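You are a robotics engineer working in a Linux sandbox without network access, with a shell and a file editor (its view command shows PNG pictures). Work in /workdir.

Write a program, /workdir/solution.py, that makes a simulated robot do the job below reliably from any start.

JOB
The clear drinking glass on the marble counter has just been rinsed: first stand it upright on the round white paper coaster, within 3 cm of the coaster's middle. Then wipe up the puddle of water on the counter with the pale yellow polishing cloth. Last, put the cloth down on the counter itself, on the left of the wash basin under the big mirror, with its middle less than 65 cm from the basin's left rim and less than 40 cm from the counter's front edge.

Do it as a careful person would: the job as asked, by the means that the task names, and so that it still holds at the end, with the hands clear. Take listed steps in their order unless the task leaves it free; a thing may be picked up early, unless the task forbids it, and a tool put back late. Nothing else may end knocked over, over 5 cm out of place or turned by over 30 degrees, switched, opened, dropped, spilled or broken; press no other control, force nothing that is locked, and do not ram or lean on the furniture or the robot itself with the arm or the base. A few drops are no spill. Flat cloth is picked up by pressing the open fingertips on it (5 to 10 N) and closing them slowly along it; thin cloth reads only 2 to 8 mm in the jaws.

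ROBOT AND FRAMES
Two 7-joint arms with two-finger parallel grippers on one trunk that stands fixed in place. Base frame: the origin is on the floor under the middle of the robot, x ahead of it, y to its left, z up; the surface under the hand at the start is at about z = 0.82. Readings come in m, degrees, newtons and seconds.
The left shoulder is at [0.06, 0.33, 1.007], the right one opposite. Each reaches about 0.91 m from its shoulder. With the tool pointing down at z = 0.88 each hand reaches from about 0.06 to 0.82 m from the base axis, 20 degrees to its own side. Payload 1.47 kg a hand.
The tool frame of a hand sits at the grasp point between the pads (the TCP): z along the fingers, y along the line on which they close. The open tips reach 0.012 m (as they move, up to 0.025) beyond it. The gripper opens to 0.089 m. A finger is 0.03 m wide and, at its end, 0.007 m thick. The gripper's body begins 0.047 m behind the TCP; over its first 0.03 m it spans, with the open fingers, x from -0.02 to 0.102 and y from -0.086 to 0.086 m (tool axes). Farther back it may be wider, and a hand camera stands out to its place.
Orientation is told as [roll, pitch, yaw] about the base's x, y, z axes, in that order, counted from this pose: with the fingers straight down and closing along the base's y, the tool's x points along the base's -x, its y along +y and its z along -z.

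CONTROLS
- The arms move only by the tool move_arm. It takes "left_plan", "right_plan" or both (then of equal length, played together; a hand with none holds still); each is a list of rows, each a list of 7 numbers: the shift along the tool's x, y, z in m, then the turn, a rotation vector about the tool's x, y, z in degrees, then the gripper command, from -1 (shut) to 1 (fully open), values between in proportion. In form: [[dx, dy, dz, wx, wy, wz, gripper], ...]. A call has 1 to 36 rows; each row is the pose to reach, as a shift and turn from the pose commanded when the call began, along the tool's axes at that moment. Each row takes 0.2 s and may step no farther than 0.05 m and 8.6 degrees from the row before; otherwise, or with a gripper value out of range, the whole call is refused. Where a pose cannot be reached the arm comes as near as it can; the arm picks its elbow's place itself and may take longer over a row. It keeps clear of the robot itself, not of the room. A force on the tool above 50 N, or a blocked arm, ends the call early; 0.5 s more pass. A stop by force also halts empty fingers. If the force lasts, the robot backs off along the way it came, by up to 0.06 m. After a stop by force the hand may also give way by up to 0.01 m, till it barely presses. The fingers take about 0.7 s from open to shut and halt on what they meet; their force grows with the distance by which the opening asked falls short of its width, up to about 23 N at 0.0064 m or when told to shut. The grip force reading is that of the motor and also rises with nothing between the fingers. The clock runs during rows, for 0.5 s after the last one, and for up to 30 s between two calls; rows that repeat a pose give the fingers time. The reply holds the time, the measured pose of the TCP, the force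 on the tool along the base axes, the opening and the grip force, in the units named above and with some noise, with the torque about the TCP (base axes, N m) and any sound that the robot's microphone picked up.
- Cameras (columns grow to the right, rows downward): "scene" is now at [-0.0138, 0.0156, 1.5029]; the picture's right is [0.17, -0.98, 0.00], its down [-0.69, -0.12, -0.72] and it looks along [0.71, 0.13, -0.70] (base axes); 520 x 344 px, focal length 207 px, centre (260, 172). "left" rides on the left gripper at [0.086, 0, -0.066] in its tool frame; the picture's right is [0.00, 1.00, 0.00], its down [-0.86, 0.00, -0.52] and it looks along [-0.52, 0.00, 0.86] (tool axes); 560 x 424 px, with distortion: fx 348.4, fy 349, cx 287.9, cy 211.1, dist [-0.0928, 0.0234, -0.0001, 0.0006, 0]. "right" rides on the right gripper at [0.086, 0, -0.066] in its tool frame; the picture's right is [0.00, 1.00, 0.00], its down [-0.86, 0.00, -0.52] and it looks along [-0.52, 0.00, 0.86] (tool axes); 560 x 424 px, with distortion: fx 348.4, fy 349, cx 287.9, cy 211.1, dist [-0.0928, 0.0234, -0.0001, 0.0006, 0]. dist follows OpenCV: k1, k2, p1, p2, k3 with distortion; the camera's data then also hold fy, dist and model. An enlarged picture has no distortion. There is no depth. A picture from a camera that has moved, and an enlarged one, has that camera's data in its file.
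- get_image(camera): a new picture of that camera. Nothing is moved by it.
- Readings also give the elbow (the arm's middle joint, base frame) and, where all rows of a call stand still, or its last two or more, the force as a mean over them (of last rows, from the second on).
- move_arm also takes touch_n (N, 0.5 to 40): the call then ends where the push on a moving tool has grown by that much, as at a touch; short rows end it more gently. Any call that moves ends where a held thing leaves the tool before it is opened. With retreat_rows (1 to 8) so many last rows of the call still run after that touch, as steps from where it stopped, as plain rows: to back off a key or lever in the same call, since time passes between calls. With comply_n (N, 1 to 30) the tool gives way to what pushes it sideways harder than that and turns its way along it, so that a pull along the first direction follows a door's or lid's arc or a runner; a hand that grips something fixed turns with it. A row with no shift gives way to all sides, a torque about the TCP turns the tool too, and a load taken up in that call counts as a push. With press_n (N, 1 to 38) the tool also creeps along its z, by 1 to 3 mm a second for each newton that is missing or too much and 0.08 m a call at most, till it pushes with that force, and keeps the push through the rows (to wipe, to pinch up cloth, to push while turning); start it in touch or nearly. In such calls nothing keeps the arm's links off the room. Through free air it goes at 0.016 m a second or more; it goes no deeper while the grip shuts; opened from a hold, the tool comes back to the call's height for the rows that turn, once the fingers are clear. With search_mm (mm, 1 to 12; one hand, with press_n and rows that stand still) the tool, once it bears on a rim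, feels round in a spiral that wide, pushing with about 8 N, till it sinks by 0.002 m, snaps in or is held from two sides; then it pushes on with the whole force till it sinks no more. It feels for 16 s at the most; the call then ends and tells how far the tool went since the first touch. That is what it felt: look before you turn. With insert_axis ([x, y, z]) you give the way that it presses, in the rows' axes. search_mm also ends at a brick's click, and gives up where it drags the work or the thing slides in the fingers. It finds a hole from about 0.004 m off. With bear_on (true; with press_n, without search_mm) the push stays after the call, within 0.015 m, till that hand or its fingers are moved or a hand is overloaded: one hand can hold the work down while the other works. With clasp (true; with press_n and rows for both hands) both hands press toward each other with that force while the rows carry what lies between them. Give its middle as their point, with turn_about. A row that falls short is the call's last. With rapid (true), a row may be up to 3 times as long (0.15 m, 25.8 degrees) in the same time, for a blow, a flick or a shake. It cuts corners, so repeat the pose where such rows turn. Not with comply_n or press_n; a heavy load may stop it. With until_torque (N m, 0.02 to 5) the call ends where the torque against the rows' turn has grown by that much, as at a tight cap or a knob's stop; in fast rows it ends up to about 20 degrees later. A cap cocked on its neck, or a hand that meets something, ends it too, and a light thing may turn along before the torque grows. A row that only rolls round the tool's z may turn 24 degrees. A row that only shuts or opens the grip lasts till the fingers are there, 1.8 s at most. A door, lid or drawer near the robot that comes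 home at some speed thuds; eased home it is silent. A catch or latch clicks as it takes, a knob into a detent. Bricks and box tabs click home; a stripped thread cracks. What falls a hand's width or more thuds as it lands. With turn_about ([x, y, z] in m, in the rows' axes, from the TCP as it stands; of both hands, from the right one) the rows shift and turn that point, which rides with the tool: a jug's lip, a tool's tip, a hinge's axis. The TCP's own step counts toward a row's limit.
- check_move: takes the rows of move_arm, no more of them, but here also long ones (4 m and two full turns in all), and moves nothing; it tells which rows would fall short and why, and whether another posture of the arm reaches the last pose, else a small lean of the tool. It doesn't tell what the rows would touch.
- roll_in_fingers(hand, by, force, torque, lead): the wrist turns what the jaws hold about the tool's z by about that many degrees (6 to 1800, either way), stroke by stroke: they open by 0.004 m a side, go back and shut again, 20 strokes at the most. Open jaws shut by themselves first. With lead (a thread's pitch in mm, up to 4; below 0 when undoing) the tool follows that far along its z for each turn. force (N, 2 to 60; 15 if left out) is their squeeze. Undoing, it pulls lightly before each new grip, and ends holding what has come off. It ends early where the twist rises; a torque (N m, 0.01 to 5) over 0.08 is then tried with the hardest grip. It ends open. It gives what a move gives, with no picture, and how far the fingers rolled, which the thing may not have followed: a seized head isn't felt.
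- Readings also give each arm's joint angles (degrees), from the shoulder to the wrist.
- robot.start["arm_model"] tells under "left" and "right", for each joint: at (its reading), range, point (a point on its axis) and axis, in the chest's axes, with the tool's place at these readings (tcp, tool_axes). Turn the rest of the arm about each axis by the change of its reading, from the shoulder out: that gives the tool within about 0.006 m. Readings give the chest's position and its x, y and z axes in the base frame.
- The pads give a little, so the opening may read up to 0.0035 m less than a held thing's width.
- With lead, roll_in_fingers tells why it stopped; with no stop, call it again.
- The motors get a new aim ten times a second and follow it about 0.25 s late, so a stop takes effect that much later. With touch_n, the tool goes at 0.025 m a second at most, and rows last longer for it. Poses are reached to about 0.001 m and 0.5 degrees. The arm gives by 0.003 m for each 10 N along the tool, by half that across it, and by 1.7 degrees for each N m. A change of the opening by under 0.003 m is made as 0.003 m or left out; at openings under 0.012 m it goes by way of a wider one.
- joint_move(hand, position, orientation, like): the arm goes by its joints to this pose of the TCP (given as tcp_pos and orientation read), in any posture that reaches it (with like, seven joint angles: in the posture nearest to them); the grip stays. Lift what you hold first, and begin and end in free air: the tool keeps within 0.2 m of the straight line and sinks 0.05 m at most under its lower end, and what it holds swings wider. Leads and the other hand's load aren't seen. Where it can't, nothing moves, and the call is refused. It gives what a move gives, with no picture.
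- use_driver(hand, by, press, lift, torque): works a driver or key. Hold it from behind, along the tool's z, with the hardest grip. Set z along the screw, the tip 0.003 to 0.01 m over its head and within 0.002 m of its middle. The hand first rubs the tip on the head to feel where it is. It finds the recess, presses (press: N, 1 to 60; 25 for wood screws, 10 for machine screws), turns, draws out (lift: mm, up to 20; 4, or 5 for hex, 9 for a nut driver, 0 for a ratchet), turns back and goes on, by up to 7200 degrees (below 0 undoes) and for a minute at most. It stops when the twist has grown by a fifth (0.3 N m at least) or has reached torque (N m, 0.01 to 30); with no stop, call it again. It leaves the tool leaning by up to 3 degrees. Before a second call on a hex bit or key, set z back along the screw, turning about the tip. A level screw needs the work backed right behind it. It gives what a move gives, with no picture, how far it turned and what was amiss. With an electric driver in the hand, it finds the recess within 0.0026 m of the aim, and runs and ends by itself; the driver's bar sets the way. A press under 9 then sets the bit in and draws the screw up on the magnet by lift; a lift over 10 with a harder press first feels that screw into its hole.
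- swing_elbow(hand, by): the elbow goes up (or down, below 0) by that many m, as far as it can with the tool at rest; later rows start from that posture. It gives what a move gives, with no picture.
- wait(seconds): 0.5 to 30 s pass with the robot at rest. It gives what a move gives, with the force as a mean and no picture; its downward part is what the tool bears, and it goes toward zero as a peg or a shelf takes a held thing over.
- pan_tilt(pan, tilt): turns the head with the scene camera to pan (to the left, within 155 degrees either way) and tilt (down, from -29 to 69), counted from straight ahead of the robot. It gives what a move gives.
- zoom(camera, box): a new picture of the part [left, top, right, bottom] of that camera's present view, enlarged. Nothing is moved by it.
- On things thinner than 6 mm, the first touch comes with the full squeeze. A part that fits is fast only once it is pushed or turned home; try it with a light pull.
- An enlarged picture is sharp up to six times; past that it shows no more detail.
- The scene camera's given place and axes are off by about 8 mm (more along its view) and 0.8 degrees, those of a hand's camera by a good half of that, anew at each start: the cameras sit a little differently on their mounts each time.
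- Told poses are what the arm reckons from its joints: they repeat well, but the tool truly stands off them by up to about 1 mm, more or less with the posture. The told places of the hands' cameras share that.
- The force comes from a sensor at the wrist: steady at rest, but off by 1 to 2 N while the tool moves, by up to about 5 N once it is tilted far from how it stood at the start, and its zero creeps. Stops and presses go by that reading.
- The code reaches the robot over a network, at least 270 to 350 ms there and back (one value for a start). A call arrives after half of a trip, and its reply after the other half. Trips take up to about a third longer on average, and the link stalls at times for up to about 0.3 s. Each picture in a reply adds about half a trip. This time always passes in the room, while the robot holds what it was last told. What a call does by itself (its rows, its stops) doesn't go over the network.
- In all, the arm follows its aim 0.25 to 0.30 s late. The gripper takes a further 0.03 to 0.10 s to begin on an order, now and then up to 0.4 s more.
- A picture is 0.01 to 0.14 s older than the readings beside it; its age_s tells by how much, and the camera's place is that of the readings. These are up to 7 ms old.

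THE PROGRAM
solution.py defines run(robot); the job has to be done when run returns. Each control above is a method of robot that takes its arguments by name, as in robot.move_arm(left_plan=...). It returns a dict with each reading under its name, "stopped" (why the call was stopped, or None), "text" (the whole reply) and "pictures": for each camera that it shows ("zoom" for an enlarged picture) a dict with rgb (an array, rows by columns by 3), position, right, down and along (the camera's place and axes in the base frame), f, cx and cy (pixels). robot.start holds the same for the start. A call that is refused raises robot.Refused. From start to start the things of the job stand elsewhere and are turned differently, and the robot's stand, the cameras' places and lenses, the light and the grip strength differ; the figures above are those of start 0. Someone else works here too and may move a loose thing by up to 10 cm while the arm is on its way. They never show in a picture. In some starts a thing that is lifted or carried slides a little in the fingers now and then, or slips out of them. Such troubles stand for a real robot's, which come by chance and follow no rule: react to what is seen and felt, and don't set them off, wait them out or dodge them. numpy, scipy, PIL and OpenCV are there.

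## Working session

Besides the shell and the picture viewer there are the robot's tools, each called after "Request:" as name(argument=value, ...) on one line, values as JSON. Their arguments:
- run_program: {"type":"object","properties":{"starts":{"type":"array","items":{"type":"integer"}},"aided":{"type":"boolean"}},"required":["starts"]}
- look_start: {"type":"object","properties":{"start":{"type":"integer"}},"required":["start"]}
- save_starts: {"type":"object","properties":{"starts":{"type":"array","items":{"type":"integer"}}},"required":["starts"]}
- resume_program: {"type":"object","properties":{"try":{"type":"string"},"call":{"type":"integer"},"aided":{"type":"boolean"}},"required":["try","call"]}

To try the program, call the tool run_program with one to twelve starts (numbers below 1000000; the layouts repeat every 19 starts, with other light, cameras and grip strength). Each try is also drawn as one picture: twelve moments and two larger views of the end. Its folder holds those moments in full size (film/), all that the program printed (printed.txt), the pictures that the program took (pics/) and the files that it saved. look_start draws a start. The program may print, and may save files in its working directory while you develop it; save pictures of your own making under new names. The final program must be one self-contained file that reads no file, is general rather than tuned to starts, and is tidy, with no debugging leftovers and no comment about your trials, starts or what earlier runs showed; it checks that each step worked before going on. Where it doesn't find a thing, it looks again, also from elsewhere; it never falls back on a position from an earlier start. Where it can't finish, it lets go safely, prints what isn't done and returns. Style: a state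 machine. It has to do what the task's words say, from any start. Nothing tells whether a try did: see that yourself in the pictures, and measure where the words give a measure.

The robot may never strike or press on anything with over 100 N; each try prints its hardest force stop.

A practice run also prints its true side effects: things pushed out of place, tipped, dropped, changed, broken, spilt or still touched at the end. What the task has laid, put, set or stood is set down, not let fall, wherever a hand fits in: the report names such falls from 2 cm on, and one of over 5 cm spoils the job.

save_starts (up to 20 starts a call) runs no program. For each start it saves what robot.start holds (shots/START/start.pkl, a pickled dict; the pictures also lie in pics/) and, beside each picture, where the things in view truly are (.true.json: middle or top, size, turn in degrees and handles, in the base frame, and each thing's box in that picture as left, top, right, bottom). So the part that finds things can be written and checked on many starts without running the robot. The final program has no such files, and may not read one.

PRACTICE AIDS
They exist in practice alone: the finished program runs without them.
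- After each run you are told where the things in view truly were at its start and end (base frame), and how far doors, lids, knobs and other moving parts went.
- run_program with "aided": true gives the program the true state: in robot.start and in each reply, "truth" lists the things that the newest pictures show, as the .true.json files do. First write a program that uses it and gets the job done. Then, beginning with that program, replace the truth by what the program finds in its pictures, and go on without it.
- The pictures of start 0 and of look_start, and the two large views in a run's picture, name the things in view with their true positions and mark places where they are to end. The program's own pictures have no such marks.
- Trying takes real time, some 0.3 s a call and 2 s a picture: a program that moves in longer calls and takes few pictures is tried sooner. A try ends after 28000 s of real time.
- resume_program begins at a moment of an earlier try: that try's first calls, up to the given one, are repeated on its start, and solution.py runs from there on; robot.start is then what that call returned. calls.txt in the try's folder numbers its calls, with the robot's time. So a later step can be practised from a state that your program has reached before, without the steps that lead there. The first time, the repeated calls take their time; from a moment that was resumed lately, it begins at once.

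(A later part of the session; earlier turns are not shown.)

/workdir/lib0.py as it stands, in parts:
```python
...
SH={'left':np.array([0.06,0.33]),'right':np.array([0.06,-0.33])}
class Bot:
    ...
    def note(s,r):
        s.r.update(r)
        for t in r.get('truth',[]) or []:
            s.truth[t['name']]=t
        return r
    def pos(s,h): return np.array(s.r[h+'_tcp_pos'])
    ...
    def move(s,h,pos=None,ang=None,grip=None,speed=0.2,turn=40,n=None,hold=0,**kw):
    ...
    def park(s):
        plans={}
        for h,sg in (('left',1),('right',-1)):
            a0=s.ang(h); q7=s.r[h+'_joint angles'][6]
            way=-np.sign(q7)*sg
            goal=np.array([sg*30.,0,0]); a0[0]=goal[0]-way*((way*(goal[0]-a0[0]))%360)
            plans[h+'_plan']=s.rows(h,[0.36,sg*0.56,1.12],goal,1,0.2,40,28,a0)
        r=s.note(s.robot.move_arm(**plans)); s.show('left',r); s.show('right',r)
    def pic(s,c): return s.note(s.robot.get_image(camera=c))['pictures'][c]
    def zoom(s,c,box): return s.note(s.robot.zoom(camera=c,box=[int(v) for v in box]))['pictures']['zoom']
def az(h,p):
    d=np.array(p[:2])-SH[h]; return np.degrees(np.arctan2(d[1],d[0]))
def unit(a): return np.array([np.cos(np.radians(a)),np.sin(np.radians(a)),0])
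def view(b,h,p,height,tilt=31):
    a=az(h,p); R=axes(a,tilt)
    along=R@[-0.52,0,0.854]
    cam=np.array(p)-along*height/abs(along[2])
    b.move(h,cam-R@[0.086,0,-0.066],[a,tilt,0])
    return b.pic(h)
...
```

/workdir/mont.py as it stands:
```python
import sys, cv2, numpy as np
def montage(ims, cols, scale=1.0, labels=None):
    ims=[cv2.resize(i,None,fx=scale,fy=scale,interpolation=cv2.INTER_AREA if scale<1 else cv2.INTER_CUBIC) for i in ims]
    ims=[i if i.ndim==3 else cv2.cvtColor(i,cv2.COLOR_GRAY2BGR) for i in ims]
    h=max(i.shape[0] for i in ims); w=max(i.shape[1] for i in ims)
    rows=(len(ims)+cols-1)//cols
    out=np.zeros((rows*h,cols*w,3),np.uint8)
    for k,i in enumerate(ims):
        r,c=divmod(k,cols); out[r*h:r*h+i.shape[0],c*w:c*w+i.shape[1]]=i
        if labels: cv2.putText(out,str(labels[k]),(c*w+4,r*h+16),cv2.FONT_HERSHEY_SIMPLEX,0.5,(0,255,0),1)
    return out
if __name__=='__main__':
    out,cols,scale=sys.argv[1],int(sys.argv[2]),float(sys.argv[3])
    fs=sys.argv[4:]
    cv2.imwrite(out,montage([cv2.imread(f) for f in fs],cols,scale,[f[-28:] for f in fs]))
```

Request:
resume_program(try="004_start9", call=44, aided=true)

```text
start 9: the program ran to its end; ended at 137 s after 23 calls; force stops 0; side effects: glass cloth is still touched; picture: runs/006_start9/film.png
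truly, at the start (base frame, m): drinking glass middle [0.656, -0.221, 0.864], turned -85.0 degrees; right coaster top [0.454, 0.167, 0.82], turned -7.0 degrees; polishing cloth middle [0.871, -0.108, 0.919], its own corners [[0.962, -0.001, 0.921], [0.964, -0.215, 0.921], [0.959, -0.22, 0.918], [0.999, 0.022, 0.918]], 54% lying open; wash counter top [0.56, 0.03, 0.82], turned -90.0 degrees; paper coaster middle [0.454, 0.167, 0.82], turned -28.0 degrees
truly, at the end (base frame, m): drinking glass middle [0.453, 0.169, 0.864], turned -43.0 degrees; polishing cloth middle [0.576, -0.245, 1.003], its own corners [[0.621, -0.195, 0.915], [0.607, -0.289, 0.924], [0.61, -0.272, 0.919], [0.609, -0.206, 0.861]], 13% lying open; wash counter top [0.56, 0.03, 0.82], turned -90.0 degrees; bamboo box drawer middle [0.852, -0.095, 0.853], slid to 0.0 (shut 0.0, open 0.15); bamboo box middle [0.89, -0.096, 0.868], turned -90.0 degrees
truly, parts that move: bamboo box drawer slides from 0 (shut) to 150 (open) mm: 0 at the start, 0 to 0 on the way, 0 at the end; mirror light button slides from 0 (shut) to 4 (open) mm: -0 at the start, -0 to -0 on the way, -0 at the end; top supply drawer slides from 0 (shut) to 360 (open) mm: 0 at the start, 0 to 0 on the way, 0 at the end; middle supply drawer slides from 0 (shut) to 360 (open) mm: 0 at the start, 0 to 0 on the way, 0 at the end
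 -5.0, -12.9, 106.6, -2.2, 68.2, 6.0] None []
{'name': 'polishing cloth', 'centre': [0.575, -0.244, 1.003], 'corners': [[0.66, -0.235, 0.983], [0.638, -0.183, 0.955], [0.492, -0.229, 0.982], [0.48, -0.266, 1.028]], 'top_z': 1.099, 'own_corners': [[0.62, -0.19, 0.915], [0.605, -0.29, 0.925], [0.605, -0.268, 0.916], [0.614, -0.207, 0.859]], 'lies_open': 0.14}
113.6 right [ 0.62   -0.0194  1.0498] [4.9 9.9 0.3] F [-0.1, -0.2, -1.4] None T [0.0, -0.03, 0.01] op 0.008 19.5 q [34.8, 26.4, -6.3, 70.8, -1.1, 73.8, 24.7] None []
116.2 right [0.5498 0.014  0.8755] [ 5.   9.9 -0.3] F [0.1, -0.1, -0.7] None T [0.0, -0.04, 0.0] op 0.008 19.6 q [40.7, 24.2, -4.7, 103.0, -5.0, 44.7, 35.0] None []
118.2 right [0.5511 0.0145 0.8635] [ 5.  10.  -0.2] F [0.9, -0.6, 1.8] None T [0.01, -0.04, 0.01] op 0.008 20.0 q [40.6, 25.4, -4.6, 103.4, -5.1, 43.0, 35.2] stopped in row 6 (right hand): the force on the tool changed by as much as was asked; the commanded pose now lies on the row's line, as far along as the tool got ["stopped in row 6 (right hand): the force on the tool changed by as much as was asked; the commanded pose now lies on the row's line, as far along as the tool got"]
124.2 right [ 0.4988 -0.0293  0.8626] [ 5.   9.8 -0.2] F [-1.0, 0.4, 2.1] None T [-0.02, 0.02, 0.01] op 0.008 20.3 q [41.1, 14.0, -5.4, 120.3, -6.4, 37.6, 35.7] None []
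129.8 right [ 0.4035 -0.0984  0.8605] [ 5.  10.3  0.1] F [0.0, 2.2, 5.6] None T [0.1, 0.01, 0.0] op 0.008 20.2 q [42.2, -6.1, -6.9, 145.8, -11.0, 31.7, 39.3] None []
{'name': 'polishing cloth', 'centre': [0.442, -0.086, 0.835], 'corners': [[0.549, -0.106, 0.825], [0.516, -0.015, 0.838], [0.347, -0.073, 0.831], [0.357, -0.111, 0.845]], 'top_z': 0.88, 'own_corners': [[0.529, -0.058, 0.822], [0.51, -0.161, 0.822], [0.498, -0.144, 0.822], [0.528, -0.092, 0.822]], 'lies_open': 0.21}
132.9 right [ 0.4489 -0.1515  1.0555] [ 4.9  9.9 -0.2] F [0.0, -0.1, -1.2] None T [0.02, 0.0, 0.02] op 0.008 20.0 q [38.1, -17.7, -10.0, 122.6, -7.8, 66.0, 26.0] None []
135.4 right [ 0.5506 -0.2496  1.0805] [ 5.  10.  -0.3] F [-0.1, 0.0, -1.1] [0.25, -0.36, -1.05] T [-0.02, -0.01, 0.0] op 0.008 19.8 q [31.8, -5.0, -20.9, 106.2, -3.3, 68.6, 6.7] None []
{'name': 'polishing cloth', 'centre': [0.576, -0.244, 1.003], 'corners': [[0.662, -0.236, 0.985], [0.638, -0.185, 0.954], [0.488, -0.24, 0.981], [0.485, -0.276, 1.026]], 'top_z': 1.1, 'own_corners': [[0.618, -0.192, 0.914], [0.609, -0.291, 0.925], [0.61, -0.271, 0.919], [0.603, -0.201, 0.862]], 'lies_open': 0.14}
```

```bash
cd /workdir; d=$(ls -d runs/*|tail -1); echo $d; cut -c1-250 $d/printed.txt; python3 mont.py tmp/m1.png 4 0.85 $(ls $d/pics/*.png | tail -n 8)
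python3 - <<'E'
import cv2,numpy as np,glob
from mont import montage
ims=[]
for f in ['runs/005_start9/pics/073_zoom.png']+sorted(glob.glob('runs/006*/pics/*zoom.png')):
    im=cv2.GaussianBlur(cv2.imread(f).astype(np.float32),(0,0),1); m=np.median(im.reshape(-1,3),0)
    ims.append(np.clip((im-m)*5+128,0,255).astype(np.uint8))
cv2.imwrite('tmp/m2.png',montage(ims,3))
E
```

```text
runs/006_start9
87.2 right [ 0.6208 -0.0211  1.0504] [ 5.   9.8 -0.4] F [0.0, -0.2, -0.7] None T [0.02, -0.02, 0.02] op 0.008 19.7 q [27.4, 26.7, 4.3, 70.0, -6.8, 74.8, 27.5] None []
90.4 right [0.5499 0.0168 0.8751] [ 4.9 10.1  0. ] F [0.0, -0.2, -0.5] None T [0.0, -0.03, 0.02] op 0.008 19.1 q [32.3, 24.4, 5.1, 102.8, -10.6, 44.7, 38.9] None []
92.5 right [0.5508 0.0156 0.8605] [ 4.9 10.2 -0. ] F [0.9, -0.4, 1.1] None T [0.0, -0.03, 0.01] op 0.008 20.2 q [32.3, 25.6, 4.9, 103.5, -11.0, 42.8, 39.2] stopped in row 6 (right hand): the force on the tool changed by as much as was asked; the comm
98.5 right [ 0.4998 -0.0301  0.8583] [ 4.9 10.  -0. ] F [-1.3, -0.2, 1.4] None T [0.01, 0.0, 0.01] op 0.008 19.9 q [31.8, 14.4, 4.0, 120.6, -10.1, 36.9, 38.4] None []
104.2 right [ 0.4026 -0.0956  0.855 ] [ 5.  10.5  0.4] F [-0.1, 3.1, 5.7] None T [0.07, 0.01, 0.0] op 0.008 20.1 q [33.2, -5.3, 2.7, 146.3, -9.4, 30.1, 38.5] None []
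{'name': 'polishing cloth', 'centre': [0.433, -0.083, 0.833], 'corners': [[0.553, -0.082, 0.825], [0.372, -0.032, 0.823], [0.336, -0.097, 0.834], [0.507, -0.165, 0.824]], 'top_z': 0.874, 'own_corners': [[0.502, -0.048, 0.822], [0.507, -0.165, 0.824],
107.3 right [ 0.4498 -0.1532  1.055 ] [ 4.8 10.1  0. ] F [0.1, -0.2, -1.0] None T [0.0, -0.01, 0.01] op 0.008 19.8 q [29.3, -17.6, -2.7, 123.0, -5.0, 65.3, 23.5] None []
109.8 right [ 0.5503 -0.2503  1.0796] [ 4.9 10.1  0. ] F [-0.1, 0.0, -1.0] [0.13, -0.26, -0.8] T [0.0, -0.03, 0.0] op 0.008 20.3 q [23.1, -5.0, -12.9, 106.6, -2.2, 68.2, 6.0] None []
{'name': 'polishing cloth', 'centre': [0.575, -0.244, 1.003], 'corners': [[0.66, -0.235, 0.983], [0.638, -0.183, 0.955], [0.492, -0.229, 0.982], [0.48, -0.266, 1.028]], 'top_z': 1.099, 'own_corners': [[0.62, -0.19, 0.915], [0.605, -0.29, 0.925], [0.6
113.6 right [ 0.62   -0.0194  1.0498] [4.9 9.9 0.3] F [-0.1, -0.2, -1.4] None T [0.0, -0.03, 0.01] op 0.008 19.5 q [34.8, 26.4, -6.3, 70.8, -1.1, 73.8, 24.7] None []
116.2 right [0.5498 0.014  0.8755] [ 5.   9.9 -0.3] F [0.1, -0.1, -0.7] None T [0.0, -0.04, 0.0] op 0.008 19.6 q [40.7, 24.2, -4.7, 103.0, -5.0, 44.7, 35.0] None []
118.2 right [0.5511 0.0145 0.8635] [ 5.  10.  -0.2] F [0.9, -0.6, 1.8] None T [0.01, -0.04, 0.01] op 0.008 20.0 q [40.6, 25.4, -4.6, 103.4, -5.1, 43.0, 35.2] stopped in row 6 (right hand): the force on the tool changed by as much as was asked; the co
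124.2 right [ 0.4988 -0.0293  0.8626] [ 5.   9.8 -0.2] F [-1.0, 0.4, 2.1] None T [-0.02, 0.02, 0.01] op 0.008 20.3 q [41.1, 14.0, -5.4, 120.3, -6.4, 37.6, 35.7] None []
129.8 right [ 0.4035 -0.0984  0.8605] [ 5.  10.3  0.1] F [0.0, 2.2, 5.6] None T [0.1, 0.01, 0.0] op 0.008 20.2 q [42.2, -6.1, -6.9, 145.8, -11.0, 31.7, 39.3] None []
{'name': 'polishing cloth', 'centre': [0.442, -0.086, 0.835], 'corners': [[0.549, -0.106, 0.825], [0.516, -0.015, 0.838], [0.347, -0.073, 0.831], [0.357, -0.111, 0.845]], 'top_z': 0.88, 'own_corners': [[0.529, -0.058, 0.822], [0.51, -0.161, 0.822], [
132.9 right [ 0.4489 -0.1515  1.0555] [ 4.9  9.9 -0.2] F [0.0, -0.1, -1.2] None T [0.02, 0.0, 0.02] op 0.008 20.0 q [38.1, -17.7, -10.0, 122.6, -7.8, 66.0, 26.0] None []
135.4 right [ 0.5506 -0.2496  1.0805] [ 5.  10.  -0.3] F [-0.1, 0.0, -1.1] [0.25, -0.36, -1.05] T [-0.02, -0.01, 0.0] op 0.008 19.8 q [31.8, -5.0, -20.9, 106.2, -3.3, 68.6, 6.7] None []
{'name': 'polishing cloth', 'centre': [0.576, -0.244, 1.003], 'corners': [[0.662, -0.236, 0.985], [0.638, -0.185, 0.954], [0.488, -0.24, 0.981], [0.485, -0.276, 1.026]], 'top_z': 1.1, 'own_corners': [[0.618, -0.192, 0.914], [0.609, -0.291, 0.925], [0
```

View /workdir/tmp/m1.png

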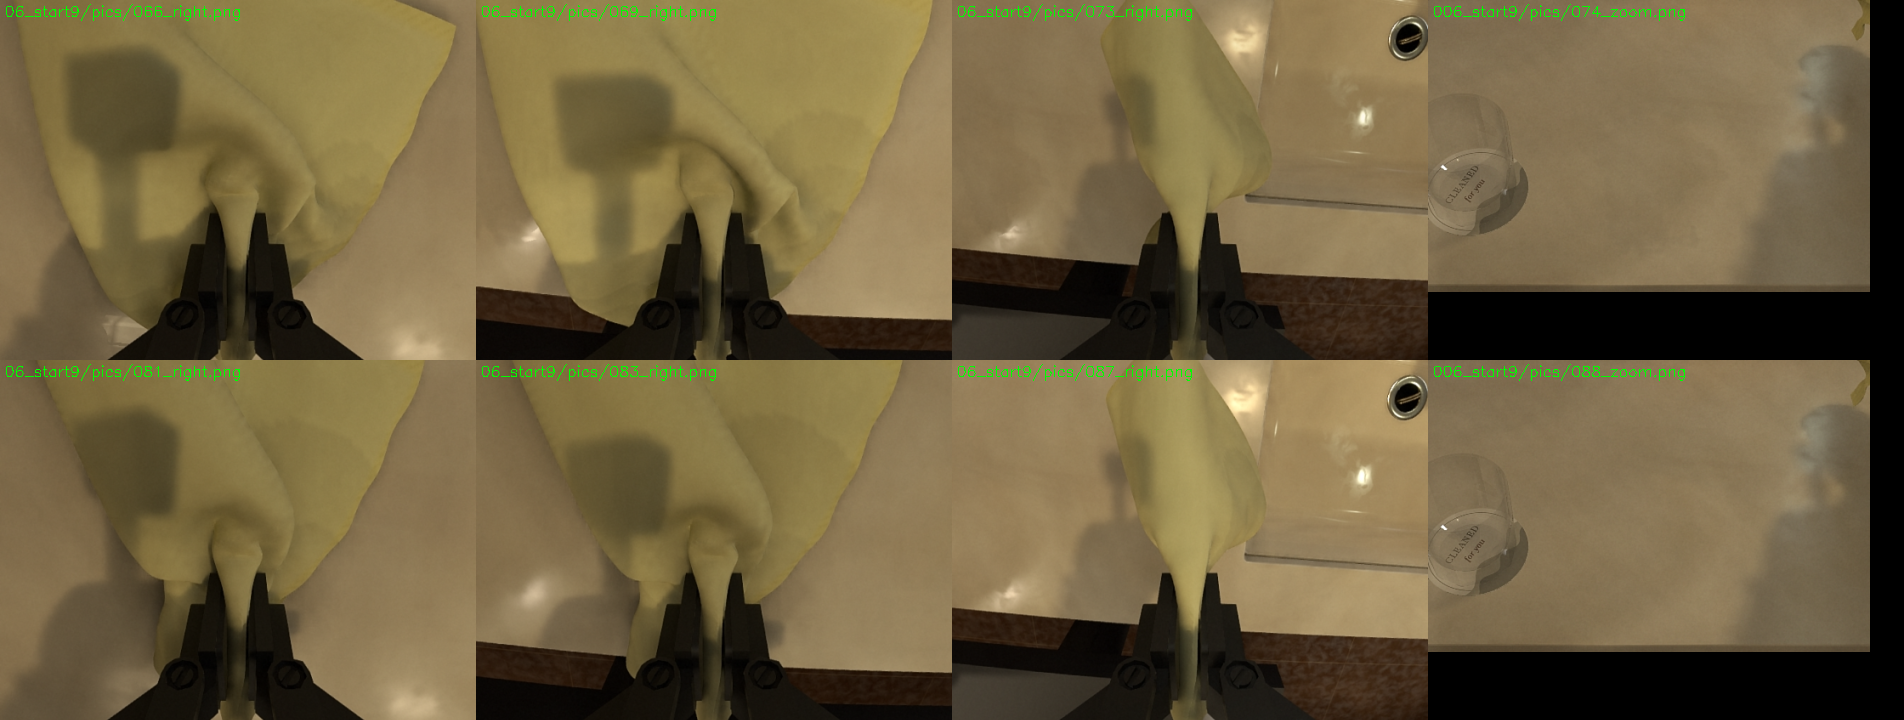

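View /workdir/tmp/m2.png

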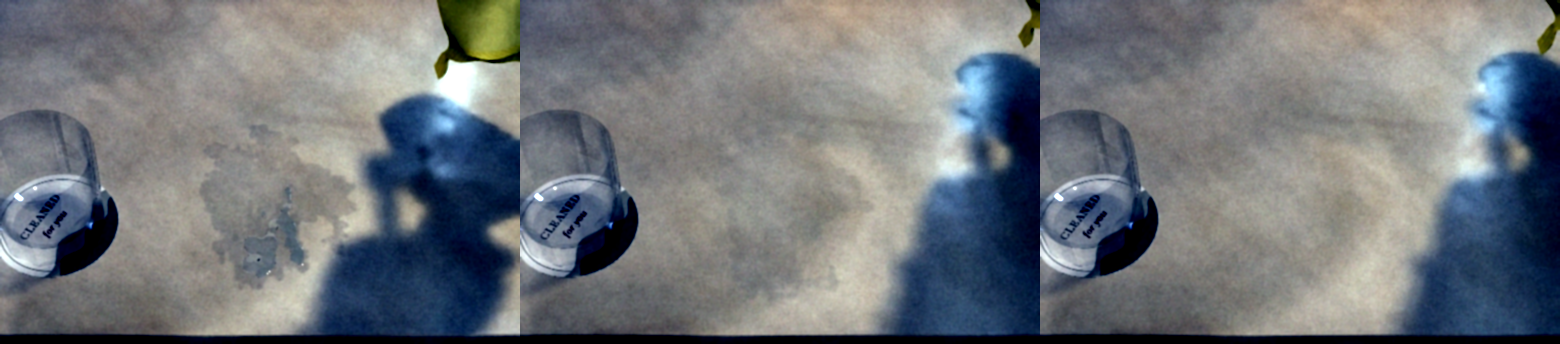

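```bash
cd /workdir; sed -i 's/\[0.36,sg\*0.56,1.12\]/[0.30,sg*0.67,1.13]/; s/goal=np.array(\[sg\*30.,0,0\])/goal=np.array([sg*55.,0,0])/; s/goal,1,0.2,40,28,a0/goal,1,0.2,40,32,a0/' lib0.py
cat >> lib0.py <<'E'
def project(pic,P):
    d=np.asarray(P,float)-pic['position']
    z=d@pic['along']; x=d@pic['right']/z; y=d@pic['down']/z
    return np.stack([pic['cx']+pic['f']*x,pic['cy']+pic['f']*y],-1)
def wrist(h,p,tilt):
    t=np.radians(tilt); r=np.linalg.norm(np.array(p[:2])-SH[h])
    return np.hypot(r-0.247*np.sin(t)-0.076*np.cos(t),p[2]+0.247*np.cos(t)-0.076*np.sin(t)-1.007)
def pinch(h,c,side,z):
    a=az(h,c); return np.array([c[0],c[1],z])+side*0.040*unit(a+90),a
def plan(g,c):
    best=None
    for h in ('left','right'):
        for tilt in (15,20,25,30,35):
            z=0.908-min(0.03,0.047*np.cos(np.radians(tilt))-0.02*np.sin(np.radians(tilt))-0.01)
            w=[wrist(h,pinch(h,q,1,z+dz)[0],tilt) for q in (g,c) for dz in (0,0.08)]
            m=min(0.635-max(w),min(w)-0.2)
            sc=min(m,0.04)-tilt*0.0005
            if best is None or sc>best[0]: best=(sc,h,tilt,z,m)
    return best[1:]
E
cat > exp.py <<'E'
import json
def run(robot):
    b=Bot(robot); log=[]
    rng=np.random.default_rng(int(robot.start['pictures']['scene']['f']*10))
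    def tag(name,p):
        log.append(dict(tag=name,pic={k:(v.tolist() if hasattr(v,'tolist') else v) for k,v in p.items() if k!='rgb'},truth=json.loads(json.dumps(b.truth)),r={k:v for k,v in b.r.items() if k.startswith(('left_','right_'))}))
        cv2.imwrite(f'd_{len(log)-1:02d}_{name}.png',p['rgb'][:,:,::-1]); json.dump(log,open('log.json','w'))
        return p
    def G(n):
        t=b.truth['drinking glass']; print('  GLASS',n,t['centre'],t['tilt'],t['foot_top_z'],'coaster',b.truth['paper coaster']['centre'])
    b.park()
    b.note(robot.pan_tilt(pan=0,tilt=52)); s=tag('scene',b.pic('scene'))
    for x0,x1 in ((0.24,0.62),(0.52,0.95)):
        for y0,y1 in ((0.12,0.50),(-0.2,0.2),(-0.50,-0.12)):
            uv=project(s,[[x,y,0.82] for x in (x0,x1) for y in (y0,y1)])
            tag('tile',b.zoom('scene',[*uv.min(0),*uv.max(0)]))
    g=np.array(b.truth['drinking glass']['centre']); c=np.array(b.truth['paper coaster']['centre'])
    h,tilt,z,m=plan(g,c); print('PLAN',h,tilt,z,m); G('start')
    a=az(h,c)
    tag('coaster',view(b,h,np.r_[c[:2]+rng.normal(0,0.02,2),0.82],0.30)); G('viewc')
    tag('glass',view(b,h,np.r_[g[:2]+rng.normal(0,0.04,2),0.82],0.30)); G('viewg')
    g=np.array(b.truth['drinking glass']['centre'])
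    tag('glass',view(b,h,np.r_[g[:2]+rng.normal(0,0.005,2),0.82],0.26)); G('viewg2')
    for attempt in range(3):
        g=np.array(b.truth['drinking glass']['centre'])
        p,a=pinch(h,g,1,z)
        b.move(h,[p[0],p[1],0.96],[a,tilt,0],grip=0.1)
        tag('hover',b.pic(h)); G('hover')
        if np.linalg.norm(b.truth['drinking glass']['centre']-g)>0.005: continue
        b.move(h,p,speed=0.08,touch_n=5)
        b.move(h,grip=-1,n=8,hold=2)
        b.move(h,p+[0,0,0.025],speed=0.05,hold=3)
        tag('lifted',b.pic(h)); G('lifted')
        c=np.array(b.truth['paper coaster']['centre'])
        p2,a2=pinch(h,c,1,z); u=1-0.1/max(np.linalg.norm(p2-p),0.1)
        b.move(h,p+(p2-p)*u+[0,0,0.025],[a+(a2-a)*u,tilt,0],speed=0.1,hold=3)
        tag('near',b.pic(h)); G('near')
        c=np.array(b.truth['paper coaster']['centre']); p2,a2=pinch(h,c,1,z)
        if b.r[h+'_opening']>0.003:
            b.move(h,p2+[0,0,0.025],[a2,tilt,0],speed=0.1,hold=3)
            tag('over',b.pic(h)); G('over')
        if b.r[h+'_opening']>0.003:
            b.move(h,p2-[0,0,0.01],speed=0.05,touch_n=3)
        b.move(h,grip=-0.3,n=6,hold=2)
        b.move(h,np.r_[b.pos(h)[:2],0.97],speed=0.08); b.grip[h]=1
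        tag('placed',view(b,h,np.r_[c[:2],0.82],0.28)); G('placed')
        if np.linalg.norm(np.array(b.truth['drinking glass']['centre'][:2])-b.truth['paper coaster']['centre'][:2])<0.015: break
    if h=='left':
        b.move(h,[0.30,0.67,1.13],[55,0,0])
    else: b.move(h,[0.5,-0.2,1.1],[15,25,0])
    k=np.array(b.truth['polishing cloth']['centre'])
    b.move('right',[k[0]-0.14,k[1]-0.02,1.10],[az('right',k),35,0]); tag('cloth',b.pic('right'))
E
cat lib0.py exp.py > solution.py
```

```text
(no output)
```

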